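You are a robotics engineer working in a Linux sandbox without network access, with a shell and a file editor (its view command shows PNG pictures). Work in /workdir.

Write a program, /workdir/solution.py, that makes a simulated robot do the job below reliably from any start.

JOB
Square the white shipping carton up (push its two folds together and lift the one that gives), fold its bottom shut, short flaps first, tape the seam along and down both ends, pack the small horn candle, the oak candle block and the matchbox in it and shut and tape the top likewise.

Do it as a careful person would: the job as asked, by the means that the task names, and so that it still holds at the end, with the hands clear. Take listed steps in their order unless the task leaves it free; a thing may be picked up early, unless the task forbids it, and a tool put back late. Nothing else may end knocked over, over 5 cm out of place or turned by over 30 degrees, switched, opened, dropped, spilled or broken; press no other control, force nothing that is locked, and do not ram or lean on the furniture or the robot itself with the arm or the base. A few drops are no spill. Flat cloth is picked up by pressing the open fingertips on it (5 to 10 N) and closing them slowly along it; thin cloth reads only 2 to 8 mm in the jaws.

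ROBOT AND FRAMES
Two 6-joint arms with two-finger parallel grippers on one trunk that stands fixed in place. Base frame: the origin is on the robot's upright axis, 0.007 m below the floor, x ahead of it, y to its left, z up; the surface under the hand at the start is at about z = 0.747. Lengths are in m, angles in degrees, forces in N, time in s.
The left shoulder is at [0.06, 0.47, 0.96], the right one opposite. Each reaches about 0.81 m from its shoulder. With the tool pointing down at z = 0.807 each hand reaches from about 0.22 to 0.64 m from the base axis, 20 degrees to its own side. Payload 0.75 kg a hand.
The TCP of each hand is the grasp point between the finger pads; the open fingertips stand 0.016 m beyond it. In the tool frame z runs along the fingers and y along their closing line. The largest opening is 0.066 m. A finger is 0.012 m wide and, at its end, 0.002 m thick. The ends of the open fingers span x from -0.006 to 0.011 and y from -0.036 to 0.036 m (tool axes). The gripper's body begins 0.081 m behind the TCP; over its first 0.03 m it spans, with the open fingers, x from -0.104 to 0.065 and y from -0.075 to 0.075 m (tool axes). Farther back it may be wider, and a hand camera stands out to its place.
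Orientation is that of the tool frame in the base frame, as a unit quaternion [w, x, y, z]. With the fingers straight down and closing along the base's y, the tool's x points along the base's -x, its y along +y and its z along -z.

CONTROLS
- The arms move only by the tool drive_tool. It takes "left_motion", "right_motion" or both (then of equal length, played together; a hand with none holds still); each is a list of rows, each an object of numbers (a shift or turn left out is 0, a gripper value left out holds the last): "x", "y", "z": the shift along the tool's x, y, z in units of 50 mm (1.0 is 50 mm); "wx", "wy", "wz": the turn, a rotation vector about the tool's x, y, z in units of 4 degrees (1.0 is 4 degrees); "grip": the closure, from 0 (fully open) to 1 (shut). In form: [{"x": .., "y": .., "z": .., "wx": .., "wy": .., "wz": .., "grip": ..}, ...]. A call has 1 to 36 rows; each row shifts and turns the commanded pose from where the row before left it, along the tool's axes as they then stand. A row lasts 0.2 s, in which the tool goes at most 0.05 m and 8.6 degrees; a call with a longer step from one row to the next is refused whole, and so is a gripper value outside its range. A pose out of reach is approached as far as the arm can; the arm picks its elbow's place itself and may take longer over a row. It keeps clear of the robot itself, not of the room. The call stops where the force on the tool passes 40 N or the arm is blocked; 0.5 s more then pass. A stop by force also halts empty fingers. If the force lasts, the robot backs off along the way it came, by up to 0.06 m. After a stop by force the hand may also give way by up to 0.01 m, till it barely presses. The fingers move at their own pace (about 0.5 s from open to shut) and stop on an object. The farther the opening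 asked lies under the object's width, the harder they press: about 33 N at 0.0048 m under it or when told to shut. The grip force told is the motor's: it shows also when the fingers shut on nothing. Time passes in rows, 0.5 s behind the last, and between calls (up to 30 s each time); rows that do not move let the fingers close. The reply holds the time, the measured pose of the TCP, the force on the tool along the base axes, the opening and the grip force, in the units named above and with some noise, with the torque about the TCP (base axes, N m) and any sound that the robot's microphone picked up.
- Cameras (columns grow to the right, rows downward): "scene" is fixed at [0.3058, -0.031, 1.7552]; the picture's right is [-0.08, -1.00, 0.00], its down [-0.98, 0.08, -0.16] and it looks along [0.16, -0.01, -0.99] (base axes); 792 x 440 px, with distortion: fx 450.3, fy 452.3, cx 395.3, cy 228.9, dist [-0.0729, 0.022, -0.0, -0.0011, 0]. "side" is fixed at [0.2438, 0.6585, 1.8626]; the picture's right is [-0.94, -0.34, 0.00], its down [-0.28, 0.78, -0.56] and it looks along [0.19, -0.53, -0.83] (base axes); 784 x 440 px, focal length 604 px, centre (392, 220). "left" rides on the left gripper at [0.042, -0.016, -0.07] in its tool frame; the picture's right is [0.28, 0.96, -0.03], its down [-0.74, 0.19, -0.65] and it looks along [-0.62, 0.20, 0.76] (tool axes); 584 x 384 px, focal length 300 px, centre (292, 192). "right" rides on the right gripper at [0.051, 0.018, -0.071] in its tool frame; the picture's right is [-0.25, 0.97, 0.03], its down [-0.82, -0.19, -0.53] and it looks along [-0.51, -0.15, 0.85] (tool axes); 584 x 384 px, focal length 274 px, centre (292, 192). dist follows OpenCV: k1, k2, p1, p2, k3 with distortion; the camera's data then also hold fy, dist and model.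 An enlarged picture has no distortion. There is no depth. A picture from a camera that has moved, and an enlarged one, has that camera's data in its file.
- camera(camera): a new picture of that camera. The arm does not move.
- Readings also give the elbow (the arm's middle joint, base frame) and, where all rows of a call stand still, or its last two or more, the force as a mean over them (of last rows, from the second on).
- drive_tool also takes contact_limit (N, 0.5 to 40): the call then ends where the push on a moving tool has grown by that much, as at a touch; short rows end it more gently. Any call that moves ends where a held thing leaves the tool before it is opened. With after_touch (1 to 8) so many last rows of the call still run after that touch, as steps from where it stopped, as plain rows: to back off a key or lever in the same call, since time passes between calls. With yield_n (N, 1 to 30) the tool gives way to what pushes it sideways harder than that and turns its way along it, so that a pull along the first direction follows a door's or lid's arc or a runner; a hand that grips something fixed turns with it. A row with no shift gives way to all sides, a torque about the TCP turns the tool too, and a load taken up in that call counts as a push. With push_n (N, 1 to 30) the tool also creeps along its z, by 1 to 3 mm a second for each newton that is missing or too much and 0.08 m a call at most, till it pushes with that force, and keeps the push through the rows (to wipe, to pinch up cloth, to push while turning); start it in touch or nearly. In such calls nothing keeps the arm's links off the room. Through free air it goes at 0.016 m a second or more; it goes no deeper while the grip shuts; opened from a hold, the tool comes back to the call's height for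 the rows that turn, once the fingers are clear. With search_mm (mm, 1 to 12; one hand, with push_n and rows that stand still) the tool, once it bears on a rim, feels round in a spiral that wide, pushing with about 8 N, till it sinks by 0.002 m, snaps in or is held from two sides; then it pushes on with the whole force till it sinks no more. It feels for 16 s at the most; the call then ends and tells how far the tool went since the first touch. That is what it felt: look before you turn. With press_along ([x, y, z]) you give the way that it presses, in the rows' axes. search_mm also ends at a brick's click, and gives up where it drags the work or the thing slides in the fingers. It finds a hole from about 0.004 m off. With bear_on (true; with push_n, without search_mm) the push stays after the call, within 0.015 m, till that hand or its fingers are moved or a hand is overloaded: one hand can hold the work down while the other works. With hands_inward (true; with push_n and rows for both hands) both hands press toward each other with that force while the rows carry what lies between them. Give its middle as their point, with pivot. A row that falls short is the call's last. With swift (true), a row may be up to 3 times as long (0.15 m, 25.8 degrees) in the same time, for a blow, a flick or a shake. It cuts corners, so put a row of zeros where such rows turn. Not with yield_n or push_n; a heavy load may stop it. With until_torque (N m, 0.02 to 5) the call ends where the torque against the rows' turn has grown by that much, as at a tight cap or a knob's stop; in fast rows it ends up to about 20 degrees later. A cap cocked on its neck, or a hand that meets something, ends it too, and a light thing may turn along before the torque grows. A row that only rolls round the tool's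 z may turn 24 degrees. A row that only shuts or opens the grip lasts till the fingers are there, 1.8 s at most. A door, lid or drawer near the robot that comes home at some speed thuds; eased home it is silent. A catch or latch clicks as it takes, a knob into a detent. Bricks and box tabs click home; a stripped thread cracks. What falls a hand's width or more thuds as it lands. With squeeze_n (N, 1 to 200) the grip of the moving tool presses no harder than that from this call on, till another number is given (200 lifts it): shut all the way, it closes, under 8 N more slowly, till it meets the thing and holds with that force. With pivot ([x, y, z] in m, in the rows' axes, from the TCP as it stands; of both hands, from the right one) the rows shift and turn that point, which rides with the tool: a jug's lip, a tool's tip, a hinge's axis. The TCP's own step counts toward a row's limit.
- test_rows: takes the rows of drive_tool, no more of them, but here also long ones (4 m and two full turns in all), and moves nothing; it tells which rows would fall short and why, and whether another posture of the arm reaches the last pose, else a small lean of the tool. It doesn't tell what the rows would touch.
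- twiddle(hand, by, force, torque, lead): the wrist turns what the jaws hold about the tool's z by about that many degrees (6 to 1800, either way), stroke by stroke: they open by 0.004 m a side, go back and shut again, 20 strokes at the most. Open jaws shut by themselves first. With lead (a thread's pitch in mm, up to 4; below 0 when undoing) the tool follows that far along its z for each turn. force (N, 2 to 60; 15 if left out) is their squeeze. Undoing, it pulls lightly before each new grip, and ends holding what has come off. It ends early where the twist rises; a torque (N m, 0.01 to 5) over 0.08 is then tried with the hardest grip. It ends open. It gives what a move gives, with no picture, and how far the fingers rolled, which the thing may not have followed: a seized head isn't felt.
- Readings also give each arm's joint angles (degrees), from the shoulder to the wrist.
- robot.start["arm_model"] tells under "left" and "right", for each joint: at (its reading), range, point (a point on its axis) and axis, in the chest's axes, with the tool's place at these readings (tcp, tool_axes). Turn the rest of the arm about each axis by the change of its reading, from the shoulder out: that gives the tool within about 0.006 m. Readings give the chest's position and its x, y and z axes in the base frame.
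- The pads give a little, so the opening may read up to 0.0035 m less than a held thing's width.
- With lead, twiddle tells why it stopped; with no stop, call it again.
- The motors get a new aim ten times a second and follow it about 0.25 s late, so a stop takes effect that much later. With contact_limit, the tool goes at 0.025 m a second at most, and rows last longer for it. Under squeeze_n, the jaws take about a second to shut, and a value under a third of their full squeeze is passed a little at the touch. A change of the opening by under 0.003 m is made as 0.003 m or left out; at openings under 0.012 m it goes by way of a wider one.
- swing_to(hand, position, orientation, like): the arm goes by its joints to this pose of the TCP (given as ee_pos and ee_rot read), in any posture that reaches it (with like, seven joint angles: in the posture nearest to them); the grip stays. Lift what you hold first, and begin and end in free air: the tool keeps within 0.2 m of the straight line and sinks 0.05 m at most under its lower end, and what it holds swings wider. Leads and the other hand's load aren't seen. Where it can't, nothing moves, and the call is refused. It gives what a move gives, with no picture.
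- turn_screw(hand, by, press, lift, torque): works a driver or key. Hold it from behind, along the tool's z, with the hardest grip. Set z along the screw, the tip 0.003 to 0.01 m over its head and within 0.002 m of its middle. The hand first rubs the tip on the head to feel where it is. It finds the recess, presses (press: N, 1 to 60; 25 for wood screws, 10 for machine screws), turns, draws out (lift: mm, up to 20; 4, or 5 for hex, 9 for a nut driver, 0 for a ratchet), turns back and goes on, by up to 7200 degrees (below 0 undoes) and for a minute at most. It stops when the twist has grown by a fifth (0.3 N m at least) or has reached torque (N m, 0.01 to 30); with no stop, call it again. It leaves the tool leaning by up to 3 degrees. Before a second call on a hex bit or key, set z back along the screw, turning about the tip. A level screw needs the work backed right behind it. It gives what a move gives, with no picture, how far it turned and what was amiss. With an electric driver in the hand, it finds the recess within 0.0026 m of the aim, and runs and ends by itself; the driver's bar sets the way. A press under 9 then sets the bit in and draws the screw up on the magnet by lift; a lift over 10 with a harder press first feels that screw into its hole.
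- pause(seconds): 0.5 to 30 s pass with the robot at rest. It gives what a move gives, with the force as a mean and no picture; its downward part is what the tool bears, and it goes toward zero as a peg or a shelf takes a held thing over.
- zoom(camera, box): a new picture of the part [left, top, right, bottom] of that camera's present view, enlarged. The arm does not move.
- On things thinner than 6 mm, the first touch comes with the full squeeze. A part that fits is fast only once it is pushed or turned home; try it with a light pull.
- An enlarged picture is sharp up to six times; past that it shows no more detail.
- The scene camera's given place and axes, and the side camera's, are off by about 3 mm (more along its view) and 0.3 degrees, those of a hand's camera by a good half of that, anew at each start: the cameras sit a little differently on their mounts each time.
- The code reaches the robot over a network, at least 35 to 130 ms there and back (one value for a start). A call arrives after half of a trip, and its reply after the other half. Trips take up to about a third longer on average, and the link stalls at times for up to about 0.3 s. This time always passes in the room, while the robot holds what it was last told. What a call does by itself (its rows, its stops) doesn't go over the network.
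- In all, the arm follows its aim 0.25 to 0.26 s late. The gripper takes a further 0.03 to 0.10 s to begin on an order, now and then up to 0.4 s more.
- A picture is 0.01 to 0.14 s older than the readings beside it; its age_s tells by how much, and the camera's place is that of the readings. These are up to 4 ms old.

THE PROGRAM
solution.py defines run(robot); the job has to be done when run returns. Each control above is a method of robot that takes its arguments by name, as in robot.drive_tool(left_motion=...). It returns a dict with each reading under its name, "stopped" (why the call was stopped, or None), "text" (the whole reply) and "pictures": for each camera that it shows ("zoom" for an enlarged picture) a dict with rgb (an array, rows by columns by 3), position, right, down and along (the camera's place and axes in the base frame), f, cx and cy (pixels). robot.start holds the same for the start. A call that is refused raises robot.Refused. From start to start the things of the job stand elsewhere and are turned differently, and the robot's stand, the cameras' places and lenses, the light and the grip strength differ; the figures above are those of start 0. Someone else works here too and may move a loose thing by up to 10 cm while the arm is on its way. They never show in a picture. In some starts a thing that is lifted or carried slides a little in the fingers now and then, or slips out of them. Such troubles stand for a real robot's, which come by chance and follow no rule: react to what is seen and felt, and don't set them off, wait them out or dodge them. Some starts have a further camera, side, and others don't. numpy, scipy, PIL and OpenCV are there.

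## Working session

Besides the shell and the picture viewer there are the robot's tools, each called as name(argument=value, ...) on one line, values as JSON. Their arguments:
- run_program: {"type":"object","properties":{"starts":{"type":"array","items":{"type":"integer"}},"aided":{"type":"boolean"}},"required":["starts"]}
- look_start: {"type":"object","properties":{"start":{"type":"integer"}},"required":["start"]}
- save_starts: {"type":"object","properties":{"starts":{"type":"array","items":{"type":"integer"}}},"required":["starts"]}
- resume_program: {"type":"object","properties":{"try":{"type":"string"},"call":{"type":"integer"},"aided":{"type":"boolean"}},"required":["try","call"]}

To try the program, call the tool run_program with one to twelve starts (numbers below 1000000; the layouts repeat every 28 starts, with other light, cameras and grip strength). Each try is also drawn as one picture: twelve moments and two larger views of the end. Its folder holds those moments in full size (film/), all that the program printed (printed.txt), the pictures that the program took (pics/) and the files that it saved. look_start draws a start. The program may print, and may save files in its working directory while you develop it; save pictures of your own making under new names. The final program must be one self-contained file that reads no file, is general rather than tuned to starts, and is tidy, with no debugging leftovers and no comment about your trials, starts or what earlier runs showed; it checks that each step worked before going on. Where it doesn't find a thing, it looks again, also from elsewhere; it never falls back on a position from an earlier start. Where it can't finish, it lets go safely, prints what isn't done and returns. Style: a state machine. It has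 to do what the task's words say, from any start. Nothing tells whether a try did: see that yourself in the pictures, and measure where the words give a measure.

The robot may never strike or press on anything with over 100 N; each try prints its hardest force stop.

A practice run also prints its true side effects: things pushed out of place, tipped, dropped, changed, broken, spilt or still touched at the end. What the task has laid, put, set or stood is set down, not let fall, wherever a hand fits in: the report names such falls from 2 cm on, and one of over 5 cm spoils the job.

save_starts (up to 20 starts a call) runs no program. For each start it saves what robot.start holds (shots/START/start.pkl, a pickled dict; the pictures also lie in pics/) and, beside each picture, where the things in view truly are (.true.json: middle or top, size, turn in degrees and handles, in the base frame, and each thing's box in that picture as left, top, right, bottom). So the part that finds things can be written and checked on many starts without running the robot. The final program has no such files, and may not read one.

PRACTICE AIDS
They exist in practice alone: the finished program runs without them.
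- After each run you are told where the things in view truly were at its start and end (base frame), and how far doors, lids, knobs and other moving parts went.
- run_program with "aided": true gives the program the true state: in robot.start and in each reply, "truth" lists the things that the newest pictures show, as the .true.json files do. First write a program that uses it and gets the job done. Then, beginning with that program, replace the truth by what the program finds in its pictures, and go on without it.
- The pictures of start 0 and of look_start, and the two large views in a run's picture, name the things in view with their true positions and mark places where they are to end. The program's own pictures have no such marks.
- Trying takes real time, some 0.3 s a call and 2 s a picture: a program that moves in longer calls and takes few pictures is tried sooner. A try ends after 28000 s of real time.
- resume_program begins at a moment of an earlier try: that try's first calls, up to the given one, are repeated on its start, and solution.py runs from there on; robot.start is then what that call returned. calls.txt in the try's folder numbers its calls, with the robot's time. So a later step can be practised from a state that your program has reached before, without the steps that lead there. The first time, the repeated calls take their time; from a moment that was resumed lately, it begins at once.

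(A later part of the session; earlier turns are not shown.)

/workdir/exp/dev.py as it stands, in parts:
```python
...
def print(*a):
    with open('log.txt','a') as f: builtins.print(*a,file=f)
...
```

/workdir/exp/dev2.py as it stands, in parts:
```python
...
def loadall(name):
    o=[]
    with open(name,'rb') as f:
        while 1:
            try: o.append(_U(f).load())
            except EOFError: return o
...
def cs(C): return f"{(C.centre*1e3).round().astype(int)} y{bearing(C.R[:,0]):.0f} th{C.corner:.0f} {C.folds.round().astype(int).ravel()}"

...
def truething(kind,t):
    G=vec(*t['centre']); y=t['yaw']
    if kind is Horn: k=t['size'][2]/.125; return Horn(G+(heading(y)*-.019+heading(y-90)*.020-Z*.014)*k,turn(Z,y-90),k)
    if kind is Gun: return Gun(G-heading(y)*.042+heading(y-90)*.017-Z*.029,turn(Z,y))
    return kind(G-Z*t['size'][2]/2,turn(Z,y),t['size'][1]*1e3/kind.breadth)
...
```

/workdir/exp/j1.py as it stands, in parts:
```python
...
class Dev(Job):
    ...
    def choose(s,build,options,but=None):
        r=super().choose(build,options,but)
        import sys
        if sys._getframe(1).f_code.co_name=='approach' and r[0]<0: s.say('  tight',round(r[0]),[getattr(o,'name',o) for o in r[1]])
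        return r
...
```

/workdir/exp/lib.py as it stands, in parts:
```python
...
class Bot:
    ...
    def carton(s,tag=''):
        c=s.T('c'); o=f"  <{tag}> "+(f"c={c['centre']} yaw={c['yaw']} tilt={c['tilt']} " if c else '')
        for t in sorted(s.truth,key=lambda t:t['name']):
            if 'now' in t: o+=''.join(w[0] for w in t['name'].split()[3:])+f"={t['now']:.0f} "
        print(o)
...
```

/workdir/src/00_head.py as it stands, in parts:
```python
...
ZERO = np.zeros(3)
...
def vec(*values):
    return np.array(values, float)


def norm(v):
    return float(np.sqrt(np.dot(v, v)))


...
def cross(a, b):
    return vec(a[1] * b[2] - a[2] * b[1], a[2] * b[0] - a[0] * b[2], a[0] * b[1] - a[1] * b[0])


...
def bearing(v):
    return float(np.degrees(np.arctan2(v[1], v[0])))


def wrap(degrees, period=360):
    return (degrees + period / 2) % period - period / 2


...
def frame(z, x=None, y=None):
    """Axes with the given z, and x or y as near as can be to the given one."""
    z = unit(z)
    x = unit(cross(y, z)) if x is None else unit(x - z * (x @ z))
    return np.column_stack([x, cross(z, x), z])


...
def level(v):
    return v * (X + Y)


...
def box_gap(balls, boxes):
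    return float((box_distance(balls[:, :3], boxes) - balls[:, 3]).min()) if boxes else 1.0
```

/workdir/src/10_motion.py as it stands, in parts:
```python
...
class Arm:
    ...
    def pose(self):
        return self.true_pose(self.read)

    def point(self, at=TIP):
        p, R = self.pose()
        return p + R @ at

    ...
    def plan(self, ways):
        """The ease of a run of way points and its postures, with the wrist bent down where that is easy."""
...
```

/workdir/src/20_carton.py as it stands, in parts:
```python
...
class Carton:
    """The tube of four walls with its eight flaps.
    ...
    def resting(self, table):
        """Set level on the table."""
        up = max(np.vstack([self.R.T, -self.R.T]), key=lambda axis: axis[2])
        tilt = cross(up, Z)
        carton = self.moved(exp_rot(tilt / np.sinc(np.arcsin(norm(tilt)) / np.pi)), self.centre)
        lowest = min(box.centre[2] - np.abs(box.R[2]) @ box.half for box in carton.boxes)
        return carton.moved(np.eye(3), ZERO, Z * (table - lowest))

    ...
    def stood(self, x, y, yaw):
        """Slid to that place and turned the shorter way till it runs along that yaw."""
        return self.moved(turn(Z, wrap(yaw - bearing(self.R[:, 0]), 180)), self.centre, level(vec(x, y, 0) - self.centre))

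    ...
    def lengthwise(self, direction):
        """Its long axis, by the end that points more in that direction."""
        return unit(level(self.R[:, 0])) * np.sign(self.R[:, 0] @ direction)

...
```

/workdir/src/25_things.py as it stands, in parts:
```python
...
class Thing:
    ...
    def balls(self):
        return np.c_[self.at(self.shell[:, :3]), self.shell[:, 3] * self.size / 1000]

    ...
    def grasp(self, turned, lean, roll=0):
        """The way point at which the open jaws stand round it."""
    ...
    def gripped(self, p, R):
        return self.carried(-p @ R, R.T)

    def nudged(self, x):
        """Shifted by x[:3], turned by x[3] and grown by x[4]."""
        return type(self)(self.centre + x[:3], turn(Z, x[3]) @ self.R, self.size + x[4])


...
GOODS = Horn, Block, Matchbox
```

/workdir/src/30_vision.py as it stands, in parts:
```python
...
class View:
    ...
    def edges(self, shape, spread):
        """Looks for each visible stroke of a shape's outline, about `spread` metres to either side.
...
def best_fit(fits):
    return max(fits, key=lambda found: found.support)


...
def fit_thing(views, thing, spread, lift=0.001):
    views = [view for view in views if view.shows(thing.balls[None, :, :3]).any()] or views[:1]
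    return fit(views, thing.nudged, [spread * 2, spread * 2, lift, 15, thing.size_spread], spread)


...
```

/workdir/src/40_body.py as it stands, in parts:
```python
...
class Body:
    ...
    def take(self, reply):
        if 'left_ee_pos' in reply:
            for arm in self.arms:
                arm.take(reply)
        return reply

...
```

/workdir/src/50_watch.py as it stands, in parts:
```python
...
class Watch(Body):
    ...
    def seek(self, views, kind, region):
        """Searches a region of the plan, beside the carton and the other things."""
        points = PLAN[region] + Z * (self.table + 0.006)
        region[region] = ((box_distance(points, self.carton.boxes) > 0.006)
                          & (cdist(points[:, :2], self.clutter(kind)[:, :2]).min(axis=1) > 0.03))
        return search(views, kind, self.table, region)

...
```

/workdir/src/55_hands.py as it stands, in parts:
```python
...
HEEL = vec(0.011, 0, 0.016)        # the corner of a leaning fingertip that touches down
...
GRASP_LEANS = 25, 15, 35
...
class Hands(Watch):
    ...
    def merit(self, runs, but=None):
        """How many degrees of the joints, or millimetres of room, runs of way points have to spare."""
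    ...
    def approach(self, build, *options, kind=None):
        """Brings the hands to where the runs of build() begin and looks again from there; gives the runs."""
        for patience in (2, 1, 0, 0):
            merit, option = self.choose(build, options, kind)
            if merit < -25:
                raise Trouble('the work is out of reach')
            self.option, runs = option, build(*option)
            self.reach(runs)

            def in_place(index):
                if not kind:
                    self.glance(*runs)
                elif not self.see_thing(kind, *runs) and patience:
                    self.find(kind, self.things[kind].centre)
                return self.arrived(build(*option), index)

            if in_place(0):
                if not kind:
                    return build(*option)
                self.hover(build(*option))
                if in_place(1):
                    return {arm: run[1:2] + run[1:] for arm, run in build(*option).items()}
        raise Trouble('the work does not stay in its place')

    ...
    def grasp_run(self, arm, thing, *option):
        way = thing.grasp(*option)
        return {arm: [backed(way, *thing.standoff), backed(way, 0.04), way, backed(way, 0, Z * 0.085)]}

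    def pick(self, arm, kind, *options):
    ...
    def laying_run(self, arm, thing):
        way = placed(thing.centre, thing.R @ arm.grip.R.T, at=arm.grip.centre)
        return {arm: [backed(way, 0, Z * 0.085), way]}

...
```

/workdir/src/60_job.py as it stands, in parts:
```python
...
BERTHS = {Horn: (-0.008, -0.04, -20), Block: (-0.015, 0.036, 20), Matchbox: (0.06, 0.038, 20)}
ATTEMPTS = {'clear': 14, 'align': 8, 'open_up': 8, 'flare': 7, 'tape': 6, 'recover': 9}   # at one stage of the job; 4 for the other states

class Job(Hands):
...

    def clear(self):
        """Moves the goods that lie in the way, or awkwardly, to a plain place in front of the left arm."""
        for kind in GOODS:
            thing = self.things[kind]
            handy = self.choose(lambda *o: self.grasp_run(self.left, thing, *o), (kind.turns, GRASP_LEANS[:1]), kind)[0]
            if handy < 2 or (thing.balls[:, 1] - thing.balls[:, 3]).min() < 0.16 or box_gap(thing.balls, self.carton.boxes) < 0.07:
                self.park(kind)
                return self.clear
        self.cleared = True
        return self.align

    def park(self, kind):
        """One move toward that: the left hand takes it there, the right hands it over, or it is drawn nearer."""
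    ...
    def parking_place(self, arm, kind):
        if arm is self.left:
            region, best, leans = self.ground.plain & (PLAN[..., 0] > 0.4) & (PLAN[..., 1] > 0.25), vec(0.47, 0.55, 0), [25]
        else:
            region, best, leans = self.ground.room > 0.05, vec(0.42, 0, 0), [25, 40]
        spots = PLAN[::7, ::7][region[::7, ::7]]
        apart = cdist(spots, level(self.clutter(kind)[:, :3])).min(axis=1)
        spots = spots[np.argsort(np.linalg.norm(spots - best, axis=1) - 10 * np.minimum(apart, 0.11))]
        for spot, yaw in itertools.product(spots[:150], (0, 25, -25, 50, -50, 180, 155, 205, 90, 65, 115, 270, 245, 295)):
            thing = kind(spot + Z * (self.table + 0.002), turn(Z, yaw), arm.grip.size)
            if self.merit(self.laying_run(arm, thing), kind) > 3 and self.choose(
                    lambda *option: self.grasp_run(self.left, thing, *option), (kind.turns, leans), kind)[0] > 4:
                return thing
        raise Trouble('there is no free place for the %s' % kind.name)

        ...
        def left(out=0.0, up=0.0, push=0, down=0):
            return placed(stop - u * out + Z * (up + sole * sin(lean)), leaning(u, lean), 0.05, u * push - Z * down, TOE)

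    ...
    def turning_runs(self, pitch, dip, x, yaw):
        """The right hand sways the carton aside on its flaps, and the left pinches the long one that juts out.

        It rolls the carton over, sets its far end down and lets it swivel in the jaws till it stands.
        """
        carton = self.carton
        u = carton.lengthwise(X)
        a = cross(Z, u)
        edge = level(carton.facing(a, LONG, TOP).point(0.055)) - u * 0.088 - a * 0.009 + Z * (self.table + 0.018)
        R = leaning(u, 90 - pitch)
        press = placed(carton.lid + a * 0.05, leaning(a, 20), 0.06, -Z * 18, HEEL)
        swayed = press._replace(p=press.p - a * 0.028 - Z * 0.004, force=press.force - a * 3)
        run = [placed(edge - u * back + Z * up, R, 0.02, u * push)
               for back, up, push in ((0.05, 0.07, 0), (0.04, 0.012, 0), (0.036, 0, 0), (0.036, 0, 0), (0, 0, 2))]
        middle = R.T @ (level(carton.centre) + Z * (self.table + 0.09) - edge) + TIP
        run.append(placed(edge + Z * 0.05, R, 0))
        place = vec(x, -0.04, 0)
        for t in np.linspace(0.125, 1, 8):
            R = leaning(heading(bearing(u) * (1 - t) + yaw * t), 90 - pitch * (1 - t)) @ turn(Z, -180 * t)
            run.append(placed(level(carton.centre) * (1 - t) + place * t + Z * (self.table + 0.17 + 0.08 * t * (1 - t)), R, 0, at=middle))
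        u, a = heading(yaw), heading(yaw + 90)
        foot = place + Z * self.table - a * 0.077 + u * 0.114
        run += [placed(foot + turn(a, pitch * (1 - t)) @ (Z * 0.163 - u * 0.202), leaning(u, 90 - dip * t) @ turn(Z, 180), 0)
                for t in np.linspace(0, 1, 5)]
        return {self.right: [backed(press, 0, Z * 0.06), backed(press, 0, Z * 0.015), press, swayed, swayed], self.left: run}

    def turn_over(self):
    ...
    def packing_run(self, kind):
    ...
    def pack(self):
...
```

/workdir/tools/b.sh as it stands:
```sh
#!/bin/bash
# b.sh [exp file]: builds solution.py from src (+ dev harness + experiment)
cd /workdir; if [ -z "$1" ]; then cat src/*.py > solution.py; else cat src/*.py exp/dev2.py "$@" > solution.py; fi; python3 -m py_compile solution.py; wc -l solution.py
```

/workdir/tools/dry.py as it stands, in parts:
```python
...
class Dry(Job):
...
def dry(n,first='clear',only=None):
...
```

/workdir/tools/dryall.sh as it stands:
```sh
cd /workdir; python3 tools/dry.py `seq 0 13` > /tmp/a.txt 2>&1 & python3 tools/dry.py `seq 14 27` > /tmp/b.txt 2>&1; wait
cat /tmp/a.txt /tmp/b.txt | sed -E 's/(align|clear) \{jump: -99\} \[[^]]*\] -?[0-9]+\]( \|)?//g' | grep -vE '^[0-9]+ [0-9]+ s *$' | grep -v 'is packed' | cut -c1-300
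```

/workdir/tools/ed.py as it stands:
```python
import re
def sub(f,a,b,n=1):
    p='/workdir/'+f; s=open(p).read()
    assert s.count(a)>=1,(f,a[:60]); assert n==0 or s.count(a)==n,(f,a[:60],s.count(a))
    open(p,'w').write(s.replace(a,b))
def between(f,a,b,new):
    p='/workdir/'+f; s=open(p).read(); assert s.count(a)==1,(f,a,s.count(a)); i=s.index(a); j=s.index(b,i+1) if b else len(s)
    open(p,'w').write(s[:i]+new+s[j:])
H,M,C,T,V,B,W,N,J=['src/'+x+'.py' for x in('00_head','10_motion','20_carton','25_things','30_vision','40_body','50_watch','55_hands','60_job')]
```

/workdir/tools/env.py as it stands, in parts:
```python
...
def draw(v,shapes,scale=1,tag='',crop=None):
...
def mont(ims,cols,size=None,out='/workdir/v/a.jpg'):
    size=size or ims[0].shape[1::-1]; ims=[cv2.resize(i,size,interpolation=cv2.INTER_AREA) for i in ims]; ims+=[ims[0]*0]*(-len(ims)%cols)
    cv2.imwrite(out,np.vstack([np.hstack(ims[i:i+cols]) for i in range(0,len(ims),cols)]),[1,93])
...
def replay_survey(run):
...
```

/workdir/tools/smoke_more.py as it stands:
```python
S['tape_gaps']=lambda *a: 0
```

```bash
cd /workdir && cat > /tmp/t.py <<'E'
exec(open('/workdir/tools/dry.py').read().split("if __name__")[0])
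j=Dry(3)
for kind in GOODS:
  for lean in (15,25,30,35):
    o=[]
    for table in (.73,.75):
      for x,y in ((.385,-.045),(.37,-.03),(.415,-.06),(.385,-.06)):
        j.table=table; j.things={}
        c=Carton(ZERO,frame(-Z,x=-Y),87,[[90]*4,[-22]*4]).resting(table).stood(x,y,-90); j.carton=c
        t=kind(vec(.47,.55,table),np.eye(3)); w=t.grasp(kind.turns[0],lean); j.left.grip=t.gripped(*w[:2]); j.left.width=t.width
        o.append(round(j.left.plan(j.packing_run(kind)[j.left])[0]))
    print(kind.__name__,lean,o)
run='062_start195'
L=loadall(f'/workdir/runs/{run}/rec.pkl')
job=loadall(glob.glob(f'/workdir/runs/{run}/state_482_*')[0])[0][0]; C=job.carton; u=C.lengthwise(X); F=np.array([u,cross(Z,u),Z]); O=level(C.centre)+Z*job.table
print(cs(C))
for i in list(range(488,497))+list(range(515,527)):
    if L[i][0]!='drive_tool': continue
    for a in job.arms: a.take(L[i][2])
    print(i,*[((F@(a.point()-O)*1e3).round(),(F@a.force).round(),a.width) for a in job.arms])
E
python3 /tmp/t.py | sed 's/array//g'
```

```text
Horn 15 [0, 7, -90, -90, -6, 9, -90, -90]
Horn 25 [8, 12, 0, 5, 10, 14, -4, 7]
Horn 30 [10, 14, 3, 7, 12, 16, 5, 10]
Horn 35 [11, 15, 5, 9, 14, 17, 7, 12]
Block 15 [12, 16, 3, 9, 14, 18, -3, 9]
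Block 25 [14, 11, 10, 13, 16, 13, 12, 16]
Block 30 [8, 4, 12, 10, 10, 6, 14, 12]
Block 35 [3, 0, 8, 4, 5, 2, 10, 6]
Matchbox 15 [-3, 4, -90, -90, -2, 6, -90, -90]
Matchbox 25 [5, 9, -90, 1, 7, 12, -2, 4]
Matchbox 30 [7, 11, 0, 4, 9, 13, 2, 6]
Matchbox 35 [8, 6, 2, 6, 11, 8, 4, 8]
[406 -85 871] y-40 th88 [90 90 90 90  1  0  2  0]
492 (([-126.,   66.,   29.]), ([-7.,  2.,  6.]), 0.0201) (([ -2.,  57., 197.]), ([-1.,  1.,  4.]), 0.0599)
493 (([-125.,   66.,   30.]), ([-3.,  1.,  1.]), 0.0201) (([  0.,  56., 193.]), ([-1., -9.,  0.]), 0.0599)
494 (([-125.,   66.,   30.]), ([-4.,  1.,  1.]), 0.0201) (([ -2.,  59., 197.]), ([-0., -5., -4.]), 0.0599)
495 (([-87.,  68.,  20.]), ([-23.,   5.,   9.]), 0.0201) (([ 22.,  29., 180.]), ([ 6.,  5., 17.]), 0.0597)
496 (([-86.,  68.,  20.]), ([-21.,   5.,  10.]), 0.0) (([ 23.,  29., 180.]), ([ 5.,  6., 18.]), 0.0595)
515 (([-109.,   49.,   87.]), ([-8.,  3.,  4.]), 0.0199) (([ 25.,  31., 240.]), ([ -2., -13.,  -2.]), 0.0599)
521 (([-100.,   48.,   30.]), ([-7.,  2.,  5.]), 0.0199) (([ 25.,  32., 197.]), ([0., 1., 3.]), 0.0599)
522 (([-99.,  49.,  29.]), ([-8.,  1.,  6.]), 0.0199) (([ 25.,  32., 196.]), ([-0.,  1.,  4.]), 0.0599)
523 (([-62.,  47.,  17.]), ([-24.,   6.,  12.]), 0.0196) (([ 39.,   2., 179.]), ([ 4.,  4., 20.]), 0.0597)
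524 (([-61.,  44.,  18.]), ([-17.,   3.,   8.]), 0.0034) (([ 40.,   4., 180.]), ([ 3.,  6., 18.]), 0.0597)
525 (([-59.,  45.,  18.]), ([-10.,   2.,   7.]), 0.0025) (([ 25., -16., 262.]), ([ 1.,  1., -5.]), 0.0599)
526 (([-59.,  45.,  18.]), ([-8.,  2.,  6.]), 0.0025) (([ 200., -242.,  259.]), ([5., 7., 2.]), 0.0599)
```

```bash
cd /workdir && cat > tools/turnlog2.py <<'E'
exec(open('/workdir/tools/env.py').read())
for f in sorted(sum((glob.glob(f'/workdir/runs/{a}*/state_*_turn_over_*') for a in sys.argv[1:]),[])):
    run=f.split('/')[-2]; L=loadall(f'/workdir/runs/{run}/rec.pkl'); i0=int(f.split('state_')[1].split('_')[0])
    job=loadall(f)[0][0]; C=job.carton; u=C.lengthwise(X); F=np.array([u,cross(Z,u),Z]); O=level(C.centre)+Z*job.table
    k=next(i for i in range(i0+1,len(L)) if L[i][1].get('squeeze_n')==200); o=[]
    for i in (k-2,k-1,k):
        for a in job.arms: a.take(L[i][2])
        l,r=job.arms; I=lambda v:','.join(str(int(round(x))) for x in v)
        o.append(f"L{I(F@(l.point()-O)*1e3)} F{I(F@l.force)} R{I(F@(r.point(HEEL)-O)*1e3)} F{I(F@r.force)}")
    print(run[-7:],f'th{C.corner:.0f} p{np.degrees(np.arcsin(-l.pose()[1][2,2])):.0f}',o[0],'|',o[1],'| w',l.width)
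E
python3 tools/turnlog2.py 058 060 061 062
```

```text
tart140 th88 p30 L-126,72,29 F-6,2,5 R0,50,193 F1,17,1 | L-91,70,15 F-15,3,8 R4,21,176 F1,5,19 | w 0.0045
tart141 th88 p31 L-127,72,30 F-5,2,6 R0,49,196 F1,2,4 | L-90,69,15 F-18,3,8 R3,21,177 F3,5,17 | w 0.0046
tart146 th87 p31 L-124,73,31 F-2,0,5 R0,49,195 F-1,0,-5 | L-94,68,7 F-19,2,7 R12,22,178 F2,4,15 | w 0.0
tart146 th87 p30 L-124,72,30 F2,-2,-8 R-2,50,193 F-1,3,1 | L-87,69,19 F-16,3,9 R4,23,176 F1,5,18 | w 0.005
tart147 th88 p30 L-125,72,30 F-6,1,4 R-1,50,195 F0,1,5 | L-90,69,15 F-22,3,9 R7,23,178 F2,6,20 | w 0.004
tart148 th88 p30 L-125,73,30 F-5,0,6 R0,49,194 F0,1,3 | L-90,70,16 F-17,4,8 R3,23,177 F2,7,18 | w 0.0049
tart149 th88 p30 L-126,72,29 F-5,0,6 R-1,50,196 F0,0,-5 | L-89,70,15 F-16,2,9 R5,22,177 F1,4,16 | w 0.0044
tart179 th87 p30 L-125,66,30 F-6,1,6 R0,50,195 F0,0,4 | L-88,68,15 F-21,6,11 R9,22,176 F2,4,20 | w 0.0041
tart180 th88 p30 L-124,66,30 F-7,2,6 R0,50,192 F0,-4,-3 | L-88,68,16 F-19,5,8 R4,22,177 F2,5,18 | w 0.005
tart181 th88 p31 L-125,66,29 F-6,2,6 R0,50,195 F0,2,4 | L-91,68,14 F-20,5,10 R7,22,177 F3,6,19 | w 0.0038
tart183 th88 p31 L-125,65,29 F-5,0,6 R-1,50,193 F1,1,4 | L-89,68,15 F-17,5,9 R4,22,176 F2,5,19 | w 0.0046
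tart195 th88 p47 L-125,66,30 F-4,1,1 R-2,52,195 F0,-5,-4 | L-87,68,20 F-23,5,9 R22,23,178 F6,5,17 | w 0.0
tart195 th88 p42 L-125,69,29 F-8,0,6 R0,50,194 F-1,1,4 | L-88,69,17 F-24,5,12 R15,21,176 F4,4,20 | w 0.0034
```

```bash
cd /workdir && grep -h -B1 "unseen" runs/05[3-9]*/log.txt runs/06*/log.txt | grep close | cut -c1-100; echo; for r in runs/05[38]* runs/062*; do grep "glance moved" $r/log.txt | awk -v r=${r: -3} '{print r, $0}' | cut -c1-90; done | grep -E "d\[[^]]*[0-9]{2}[^]]*\] r" | head -20
```

```text
390 t673   close Gun [ 462 -526  746] 17 [-51.1   4.2   1.4] y0.7 k1.000

120 412 t696  glance moved d[-11 -13  -1] r[-1  1  3] c-4 f[ 5 -4 -9  2] d[20 -3 74] r[163
120 430 t722  glance moved d[2 2 0] r[ 1  0 -8] c5 f[-13   4  -5  -9] d[22 16 74] r[-161  
120 448 t747  glance moved d[-6  4  1] r[0 0 1] c6 f[-8 -8 -1  2] d[16 20 75] r[-162   78 
120 466 t770  glance moved d[-9  1  1] r[1 1 4] c6 f[ 6 -3 -6 -1] d[ 7 21 76] r[-164   72 
```

```bash
cd /workdir; for r in runs/05[1-8]* runs/06[0-2]*; do [ -f $r/log.txt ] && grep -E "unseen|refind|not in the jaws|left the" $r/log.txt | awk -v r=${r:5} '{print r, $0}' | cut -c1-130; done | head -40; grep -n "GRASP_LEANS" src/*.py | cut -c1-170
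```

```text
051_start120 100 t188   refind Matchbox [678 162 735] 59 [-0.1  1.1 -0.9] y-0.1 k1.013
051_start120 112 t203   refind Matchbox [717 183 734] 46 [-0.7  1.7 -1.2] y-0.3 k1.012
051_start120 126 t221   refind Matchbox [746 208 735] 31 [-1.1  2.1 -0.4] y0.6 k1.013
051_start121 STOPPED 280 500.1 stopped in row 36 (right hand): the held thing left the tool; the commanded pose is now the measure
051_start121 282 t502 TROUBLE stopped in row 36 (right hand): the held thing left the tool; the commanded pose is now the measured
051_start121 302 t521   refind Gun [ 427 -388  734] -49 [0.5 0.6 1.4] y-0.1 k1.000
051_start121 STOPPED 506 856.2 stopped in row 11 (left hand): the held thing left the tool; the commanded pose is now the measured
051_start121 508 t858 TROUBLE stopped in row 11 (left hand): the held thing left the tool; the commanded pose is now the measured 
053_start114 STOPPED 87 156.1 stopped in row 8 (left hand): the held thing left the tool; the commanded pose is now the measured o
053_start114 89 t158 TROUBLE stopped in row 8 (left hand): the held thing left the tool; the commanded pose is now the measured on
053_start114 107 t173   refind Matchbox [571 165 736] 175 [0.4 0.6 0.7] y0.1 k0.998
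053_start115 103 t173   refind Matchbox [578  24 747] 44 [-0.4  1.   1.1] y0.1 k1.002
053_start115 423 t694 TROUBLE the flap is not in the jaws ['pinch']
053_start115 450 t729 TROUBLE the flap is not in the jaws ['pinch']
053_start115 479 t762 TROUBLE the flap is not in the jaws ['pinch']
053_start117 412 t662 TROUBLE the flap is not in the jaws ['pinch']
053_start117 592 t923   refind Matchbox [616 457 742] -3 [ 1.9 -6.   0.7] y-0.7 k0.992
053_start120 107 t191   refind Matchbox [704 272 734] 58 [-0.9  1.5 -1.5] y-0.0 k1.018
053_start129 370 t610 TROUBLE the flap is not in the jaws ['pinch']
053_start129 398 t646 TROUBLE the flap is not in the jaws ['pinch']
053_start129 425 t680 TROUBLE the flap is not in the jaws ['pinch']
053_start139 136 t208   refind Matchbox [615 -60 744] 133 [ 0.9  0.5 -0.9] y-0.1 k1.005
053_start139 147 t220   refind Matchbox [615 -61 744] 133 [ 0.8  0.7 -0.8] y0.0 k1.005
053_start139 158 t232   refind Matchbox [615 -61 744] 133 [ 0.7  0.8 -1.1] y0.0 k1.006
053_start139 169 t245   refind Matchbox [615 -60 744] 133 [ 0.9  0.6 -0.8] y0.0 k1.007
053_start139 191 t270   refind Matchbox [615 -61 744] 133 [ 0.6  0.7 -1. ] y-0.1 k1.004
053_start139 202 t283   refind Matchbox [615 -60 744] 133 [ 1.   0.8 -0.8] y-0.1 k1.007
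053_start139 213 t296   refind Matchbox [615 -60 744] 133 [ 1.   0.7 -0.7] y0.0 k1.003
053_start139 224 t309   refind Matchbox [616 -61 744] 133 [ 0.6  0.6 -1. ] y-0.1 k1.004
053_start139 246 t334   refind Matchbox [616 -60 744] 133 [ 0.8  0.5 -0.9] y0.0 k1.004
053_start139 257 t346   refind Matchbox [615 -61 744] 133 [ 0.8  1.  -1. ] y-0.1 k1.005
053_start139 268 t359   refind Matchbox [616 -61 744] 133 [ 0.6  0.7 -1.1] y-0.0 k1.005
053_start139 279 t372   refind Matchbox [615 -60 744] 133 [ 1.   0.8 -0.8] y-0.1 k1.004
053_start139 301 t397   refind Matchbox [615 -60 744] 133 [ 1.1  0.7 -0.9] y0.0 k1.007
053_start139 312 t409   refind Matchbox [615 -60 744] 133 [ 0.9  0.6 -0.7] y-0.0 k1.006
053_start139 323 t422   refind Matchbox [616 -60 744] 133 [ 0.7  0.5 -1. ] y-0.1 k1.005
053_start139 334 t434   refind Matchbox [615 -61 744] 133 [ 0.7  0.7 -1. ] y-0.1 k1.005
054_start115 16 t695 TROUBLE the flap is not in the jaws ['pinch']
054_start115 44 t732 TROUBLE the flap is not in the jaws ['pinch']
054_start115 72 t766 TROUBLE the flap is not in the jaws ['pinch']
src/55_hands.py:8:GRASP_LEANS = 25, 15, 35
src/60_job.py:83:            handy = self.choose(lambda *o: self.grasp_run(self.left, thing, *o), (kind.turns, GRASP_LEANS[:1]), kind)[0]
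src/60_job.py:513:            self.pick(arm, kind, kind.turns, GRASP_LEANS)
```

```bash
cd /workdir && cat > /tmp/e.py <<'E'
exec(open('/workdir/tools/ed.py').read())
sub(N,"GRASP_LEANS = 25, 15, 35\n","")
sub(J,"ATTEMPTS = {","PACKING_LEANS = 25, 33, 20   # the hand's leans with which they can be put there, the best first\nATTEMPTS = {")
sub(J,"""            handy = self.choose(lambda *o: self.grasp_run(self.left, thing, *o), (kind.turns, GRASP_LEANS[:1]), kind)[0]
            if handy < 2 or (thing.balls[:, 1] - thing.balls[:, 3]).min() < 0.16 or box_gap(thing.balls, self.carton.boxes) < 0.07:
""","""            if (self.handiness(thing) < 2 or (thing.balls[:, 1] - thing.balls[:, 3]).min() < 0.16
                    or box_gap(thing.balls, self.carton.boxes) < 0.07):
""")
sub(J,"""    def clear(self):
""",'''    def handiness(self, thing, leans=PACKING_LEANS[:1]):
        """The merit with which the left hand can take a thing squarely."""
        return self.choose(lambda *option: self.grasp_run(self.left, thing, *option), (thing.turns, leans), type(thing))[0]

    def clear(self):
''')
sub(J,"""            if self.merit(self.laying_run(arm, thing), kind) > 3 and self.choose(
                    lambda *option: self.grasp_run(self.left, thing, *option), (kind.turns, leans), kind)[0] > 4:
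""","""            if self.merit(self.laying_run(arm, thing), kind) > 3 and self.handiness(thing, leans) > 4:
""")
sub(J,"""            self.pick(arm, kind, kind.turns, GRASP_LEANS)
""","""            if self.handiness(self.things[kind], PACKING_LEANS) < -3:
                self.park(kind)
                return self.pack
            self.pick(arm, kind, kind.turns, PACKING_LEANS)
""")
sub(J,"'flare': 7, 'tape': 6,","'flare': 7, 'pack': 7, 'tape': 6,")
sub(N,"            if merit < -25:\n","            if merit < (-8 if kind in GOODS else -25):\n")
sub(J,"press, swayed, swayed], self.left: run}","press, swayed,\n                             swayed._replace(force=swayed.force - u * 3)], self.left: run}")
E
python3 /tmp/e.py; bash tools/b.sh exp/j1.py; bash tools/dryall.sh; cat > /tmp/t.py <<'E'
exec(open('/workdir/tools/env.py').read())
for r in sorted(glob.glob('/workdir/runs/058*')+glob.glob('/workdir/runs/062*')):
    o=[]
    for kind,views,g,res,t,off in loadall(r+'/things.pkl'):
        if kind.__name__!='Gun' or not t: continue
        f=best_fit(fit_thing(views, g.nudged([*g.R @ step, 0, 0]), 0.004) for step in (ZERO, X * 0.012, -X * 0.012, Y * 0.008, -Y * 0.008))
        T=truething(Gun,t); o.append(f'{f.support:.2f}:{norm(level(f.shape.centre-T.centre-off))*1e3:.0f}/{abs(wrap(bearing(f.shape.R[:,0])-bearing(T.R[:,0]))):.0f}')
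    j=replay_survey(r.split('/')[-1]); g=j.things.pop(Gun); f=j.seek(list(j.survey),Gun,j.ground.room>-.04)
    print(r[-3:],f'survey {f.support:.2f}:{norm(f.shape.centre-g.centre)*1e3:.0f}',*o[:8],flush=True)
E
timeout 400 python3 /tmp/t.py
```

```text
2508 solution.py
140 survey 0.65:0 0.71:1/1 0.71:2/1 0.74:1/1 0.71:1/1
141 survey 0.67:1 0.66:1/0 0.63:0/0 0.76:0/0 0.73:0/0
146 survey 0.65:1 0.65:2/1 0.65:3/1 0.69:3/1 0.66:2/1 0.69:2/1 0.67:2/1
147 survey 0.74:0 0.72:0/0 0.73:1/0 0.74:1/0 0.73:1/0
148 survey 0.69:0 0.40:4/0 0.40:4/0 0.40:4/0 0.41:4/1 0.38:2/0 0.39:2/1 0.39:1/0 0.40:3/1
149 survey 0.69:0 0.53:3/0 0.57:4/0 0.76:2/0 0.79:2/0
178 survey 0.63:2 0.73:1/0 0.71:2/0 0.28:36/1 0.75:0/0 0.73:1/0 0.73:0/0 0.71:1/0 0.73:1/0
179 survey 0.71:0 0.76:1/1 0.74:1/1 0.73:2/0 0.72:2/0 0.77:2/0 0.70:2/0 0.69:2/0 0.71:2/0
180 survey 0.69:1 0.71:3/0 0.69:3/0 0.69:3/1 0.70:3/1 0.68:2/0 0.70:2/0 0.70:3/1 0.70:3/1
181 survey 0.69:1 0.67:1/0 0.65:2/0 0.70:2/0 0.65:4/1 0.62:2/0 0.59:2/0
183 survey 0.68:0 0.66:3/0 0.66:3/0 0.65:3/1 0.66:3/0
195 survey 0.64:1 0.70:3/0 0.72:3/1 0.67:3/1 0.69:3/1
```

```bash
cd /workdir && cat > /tmp/t.py <<'E'
exec(open('/workdir/tools/env.py').read())
ims=[]
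for r in ('058_start148','058_start149'):
    kind,views,g,res,t,off=[x for x in loadall(f'/workdir/runs/{r}/things.pkl') if x[0].__name__=='Gun'][0]
    f=fit_thing(views,g,.004)
    for v in views:
        e=v.edges(f.shape,.001); ims.append(draw(v,[f.shape],1.5,f'{e[3].sum():.0f}/{len(e[0])}'))
    ims+=[ims[0]*0]*(-len(ims)%3)
mont(ims,3,(520,320))
E
python3 /tmp/t.py
```

```text
(no output)
```

View /workdir/v/a.jpg

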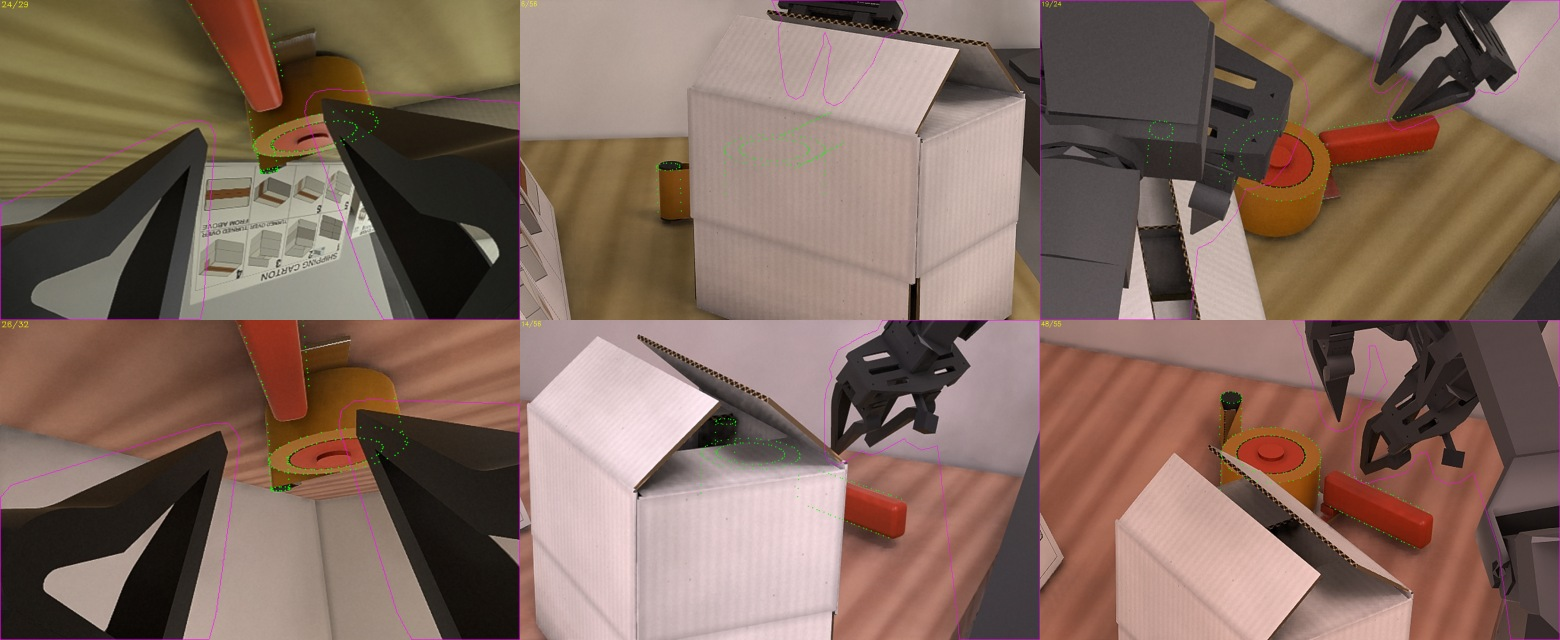

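```bash
cd /workdir && bash tools/b.sh exp/j1.py && python3 tools/smoke.py 3 | tail -3; cat exp/aid.txt
```

```text
2508 solution.py
679 t901 give_up
685 t912 END

probe
```

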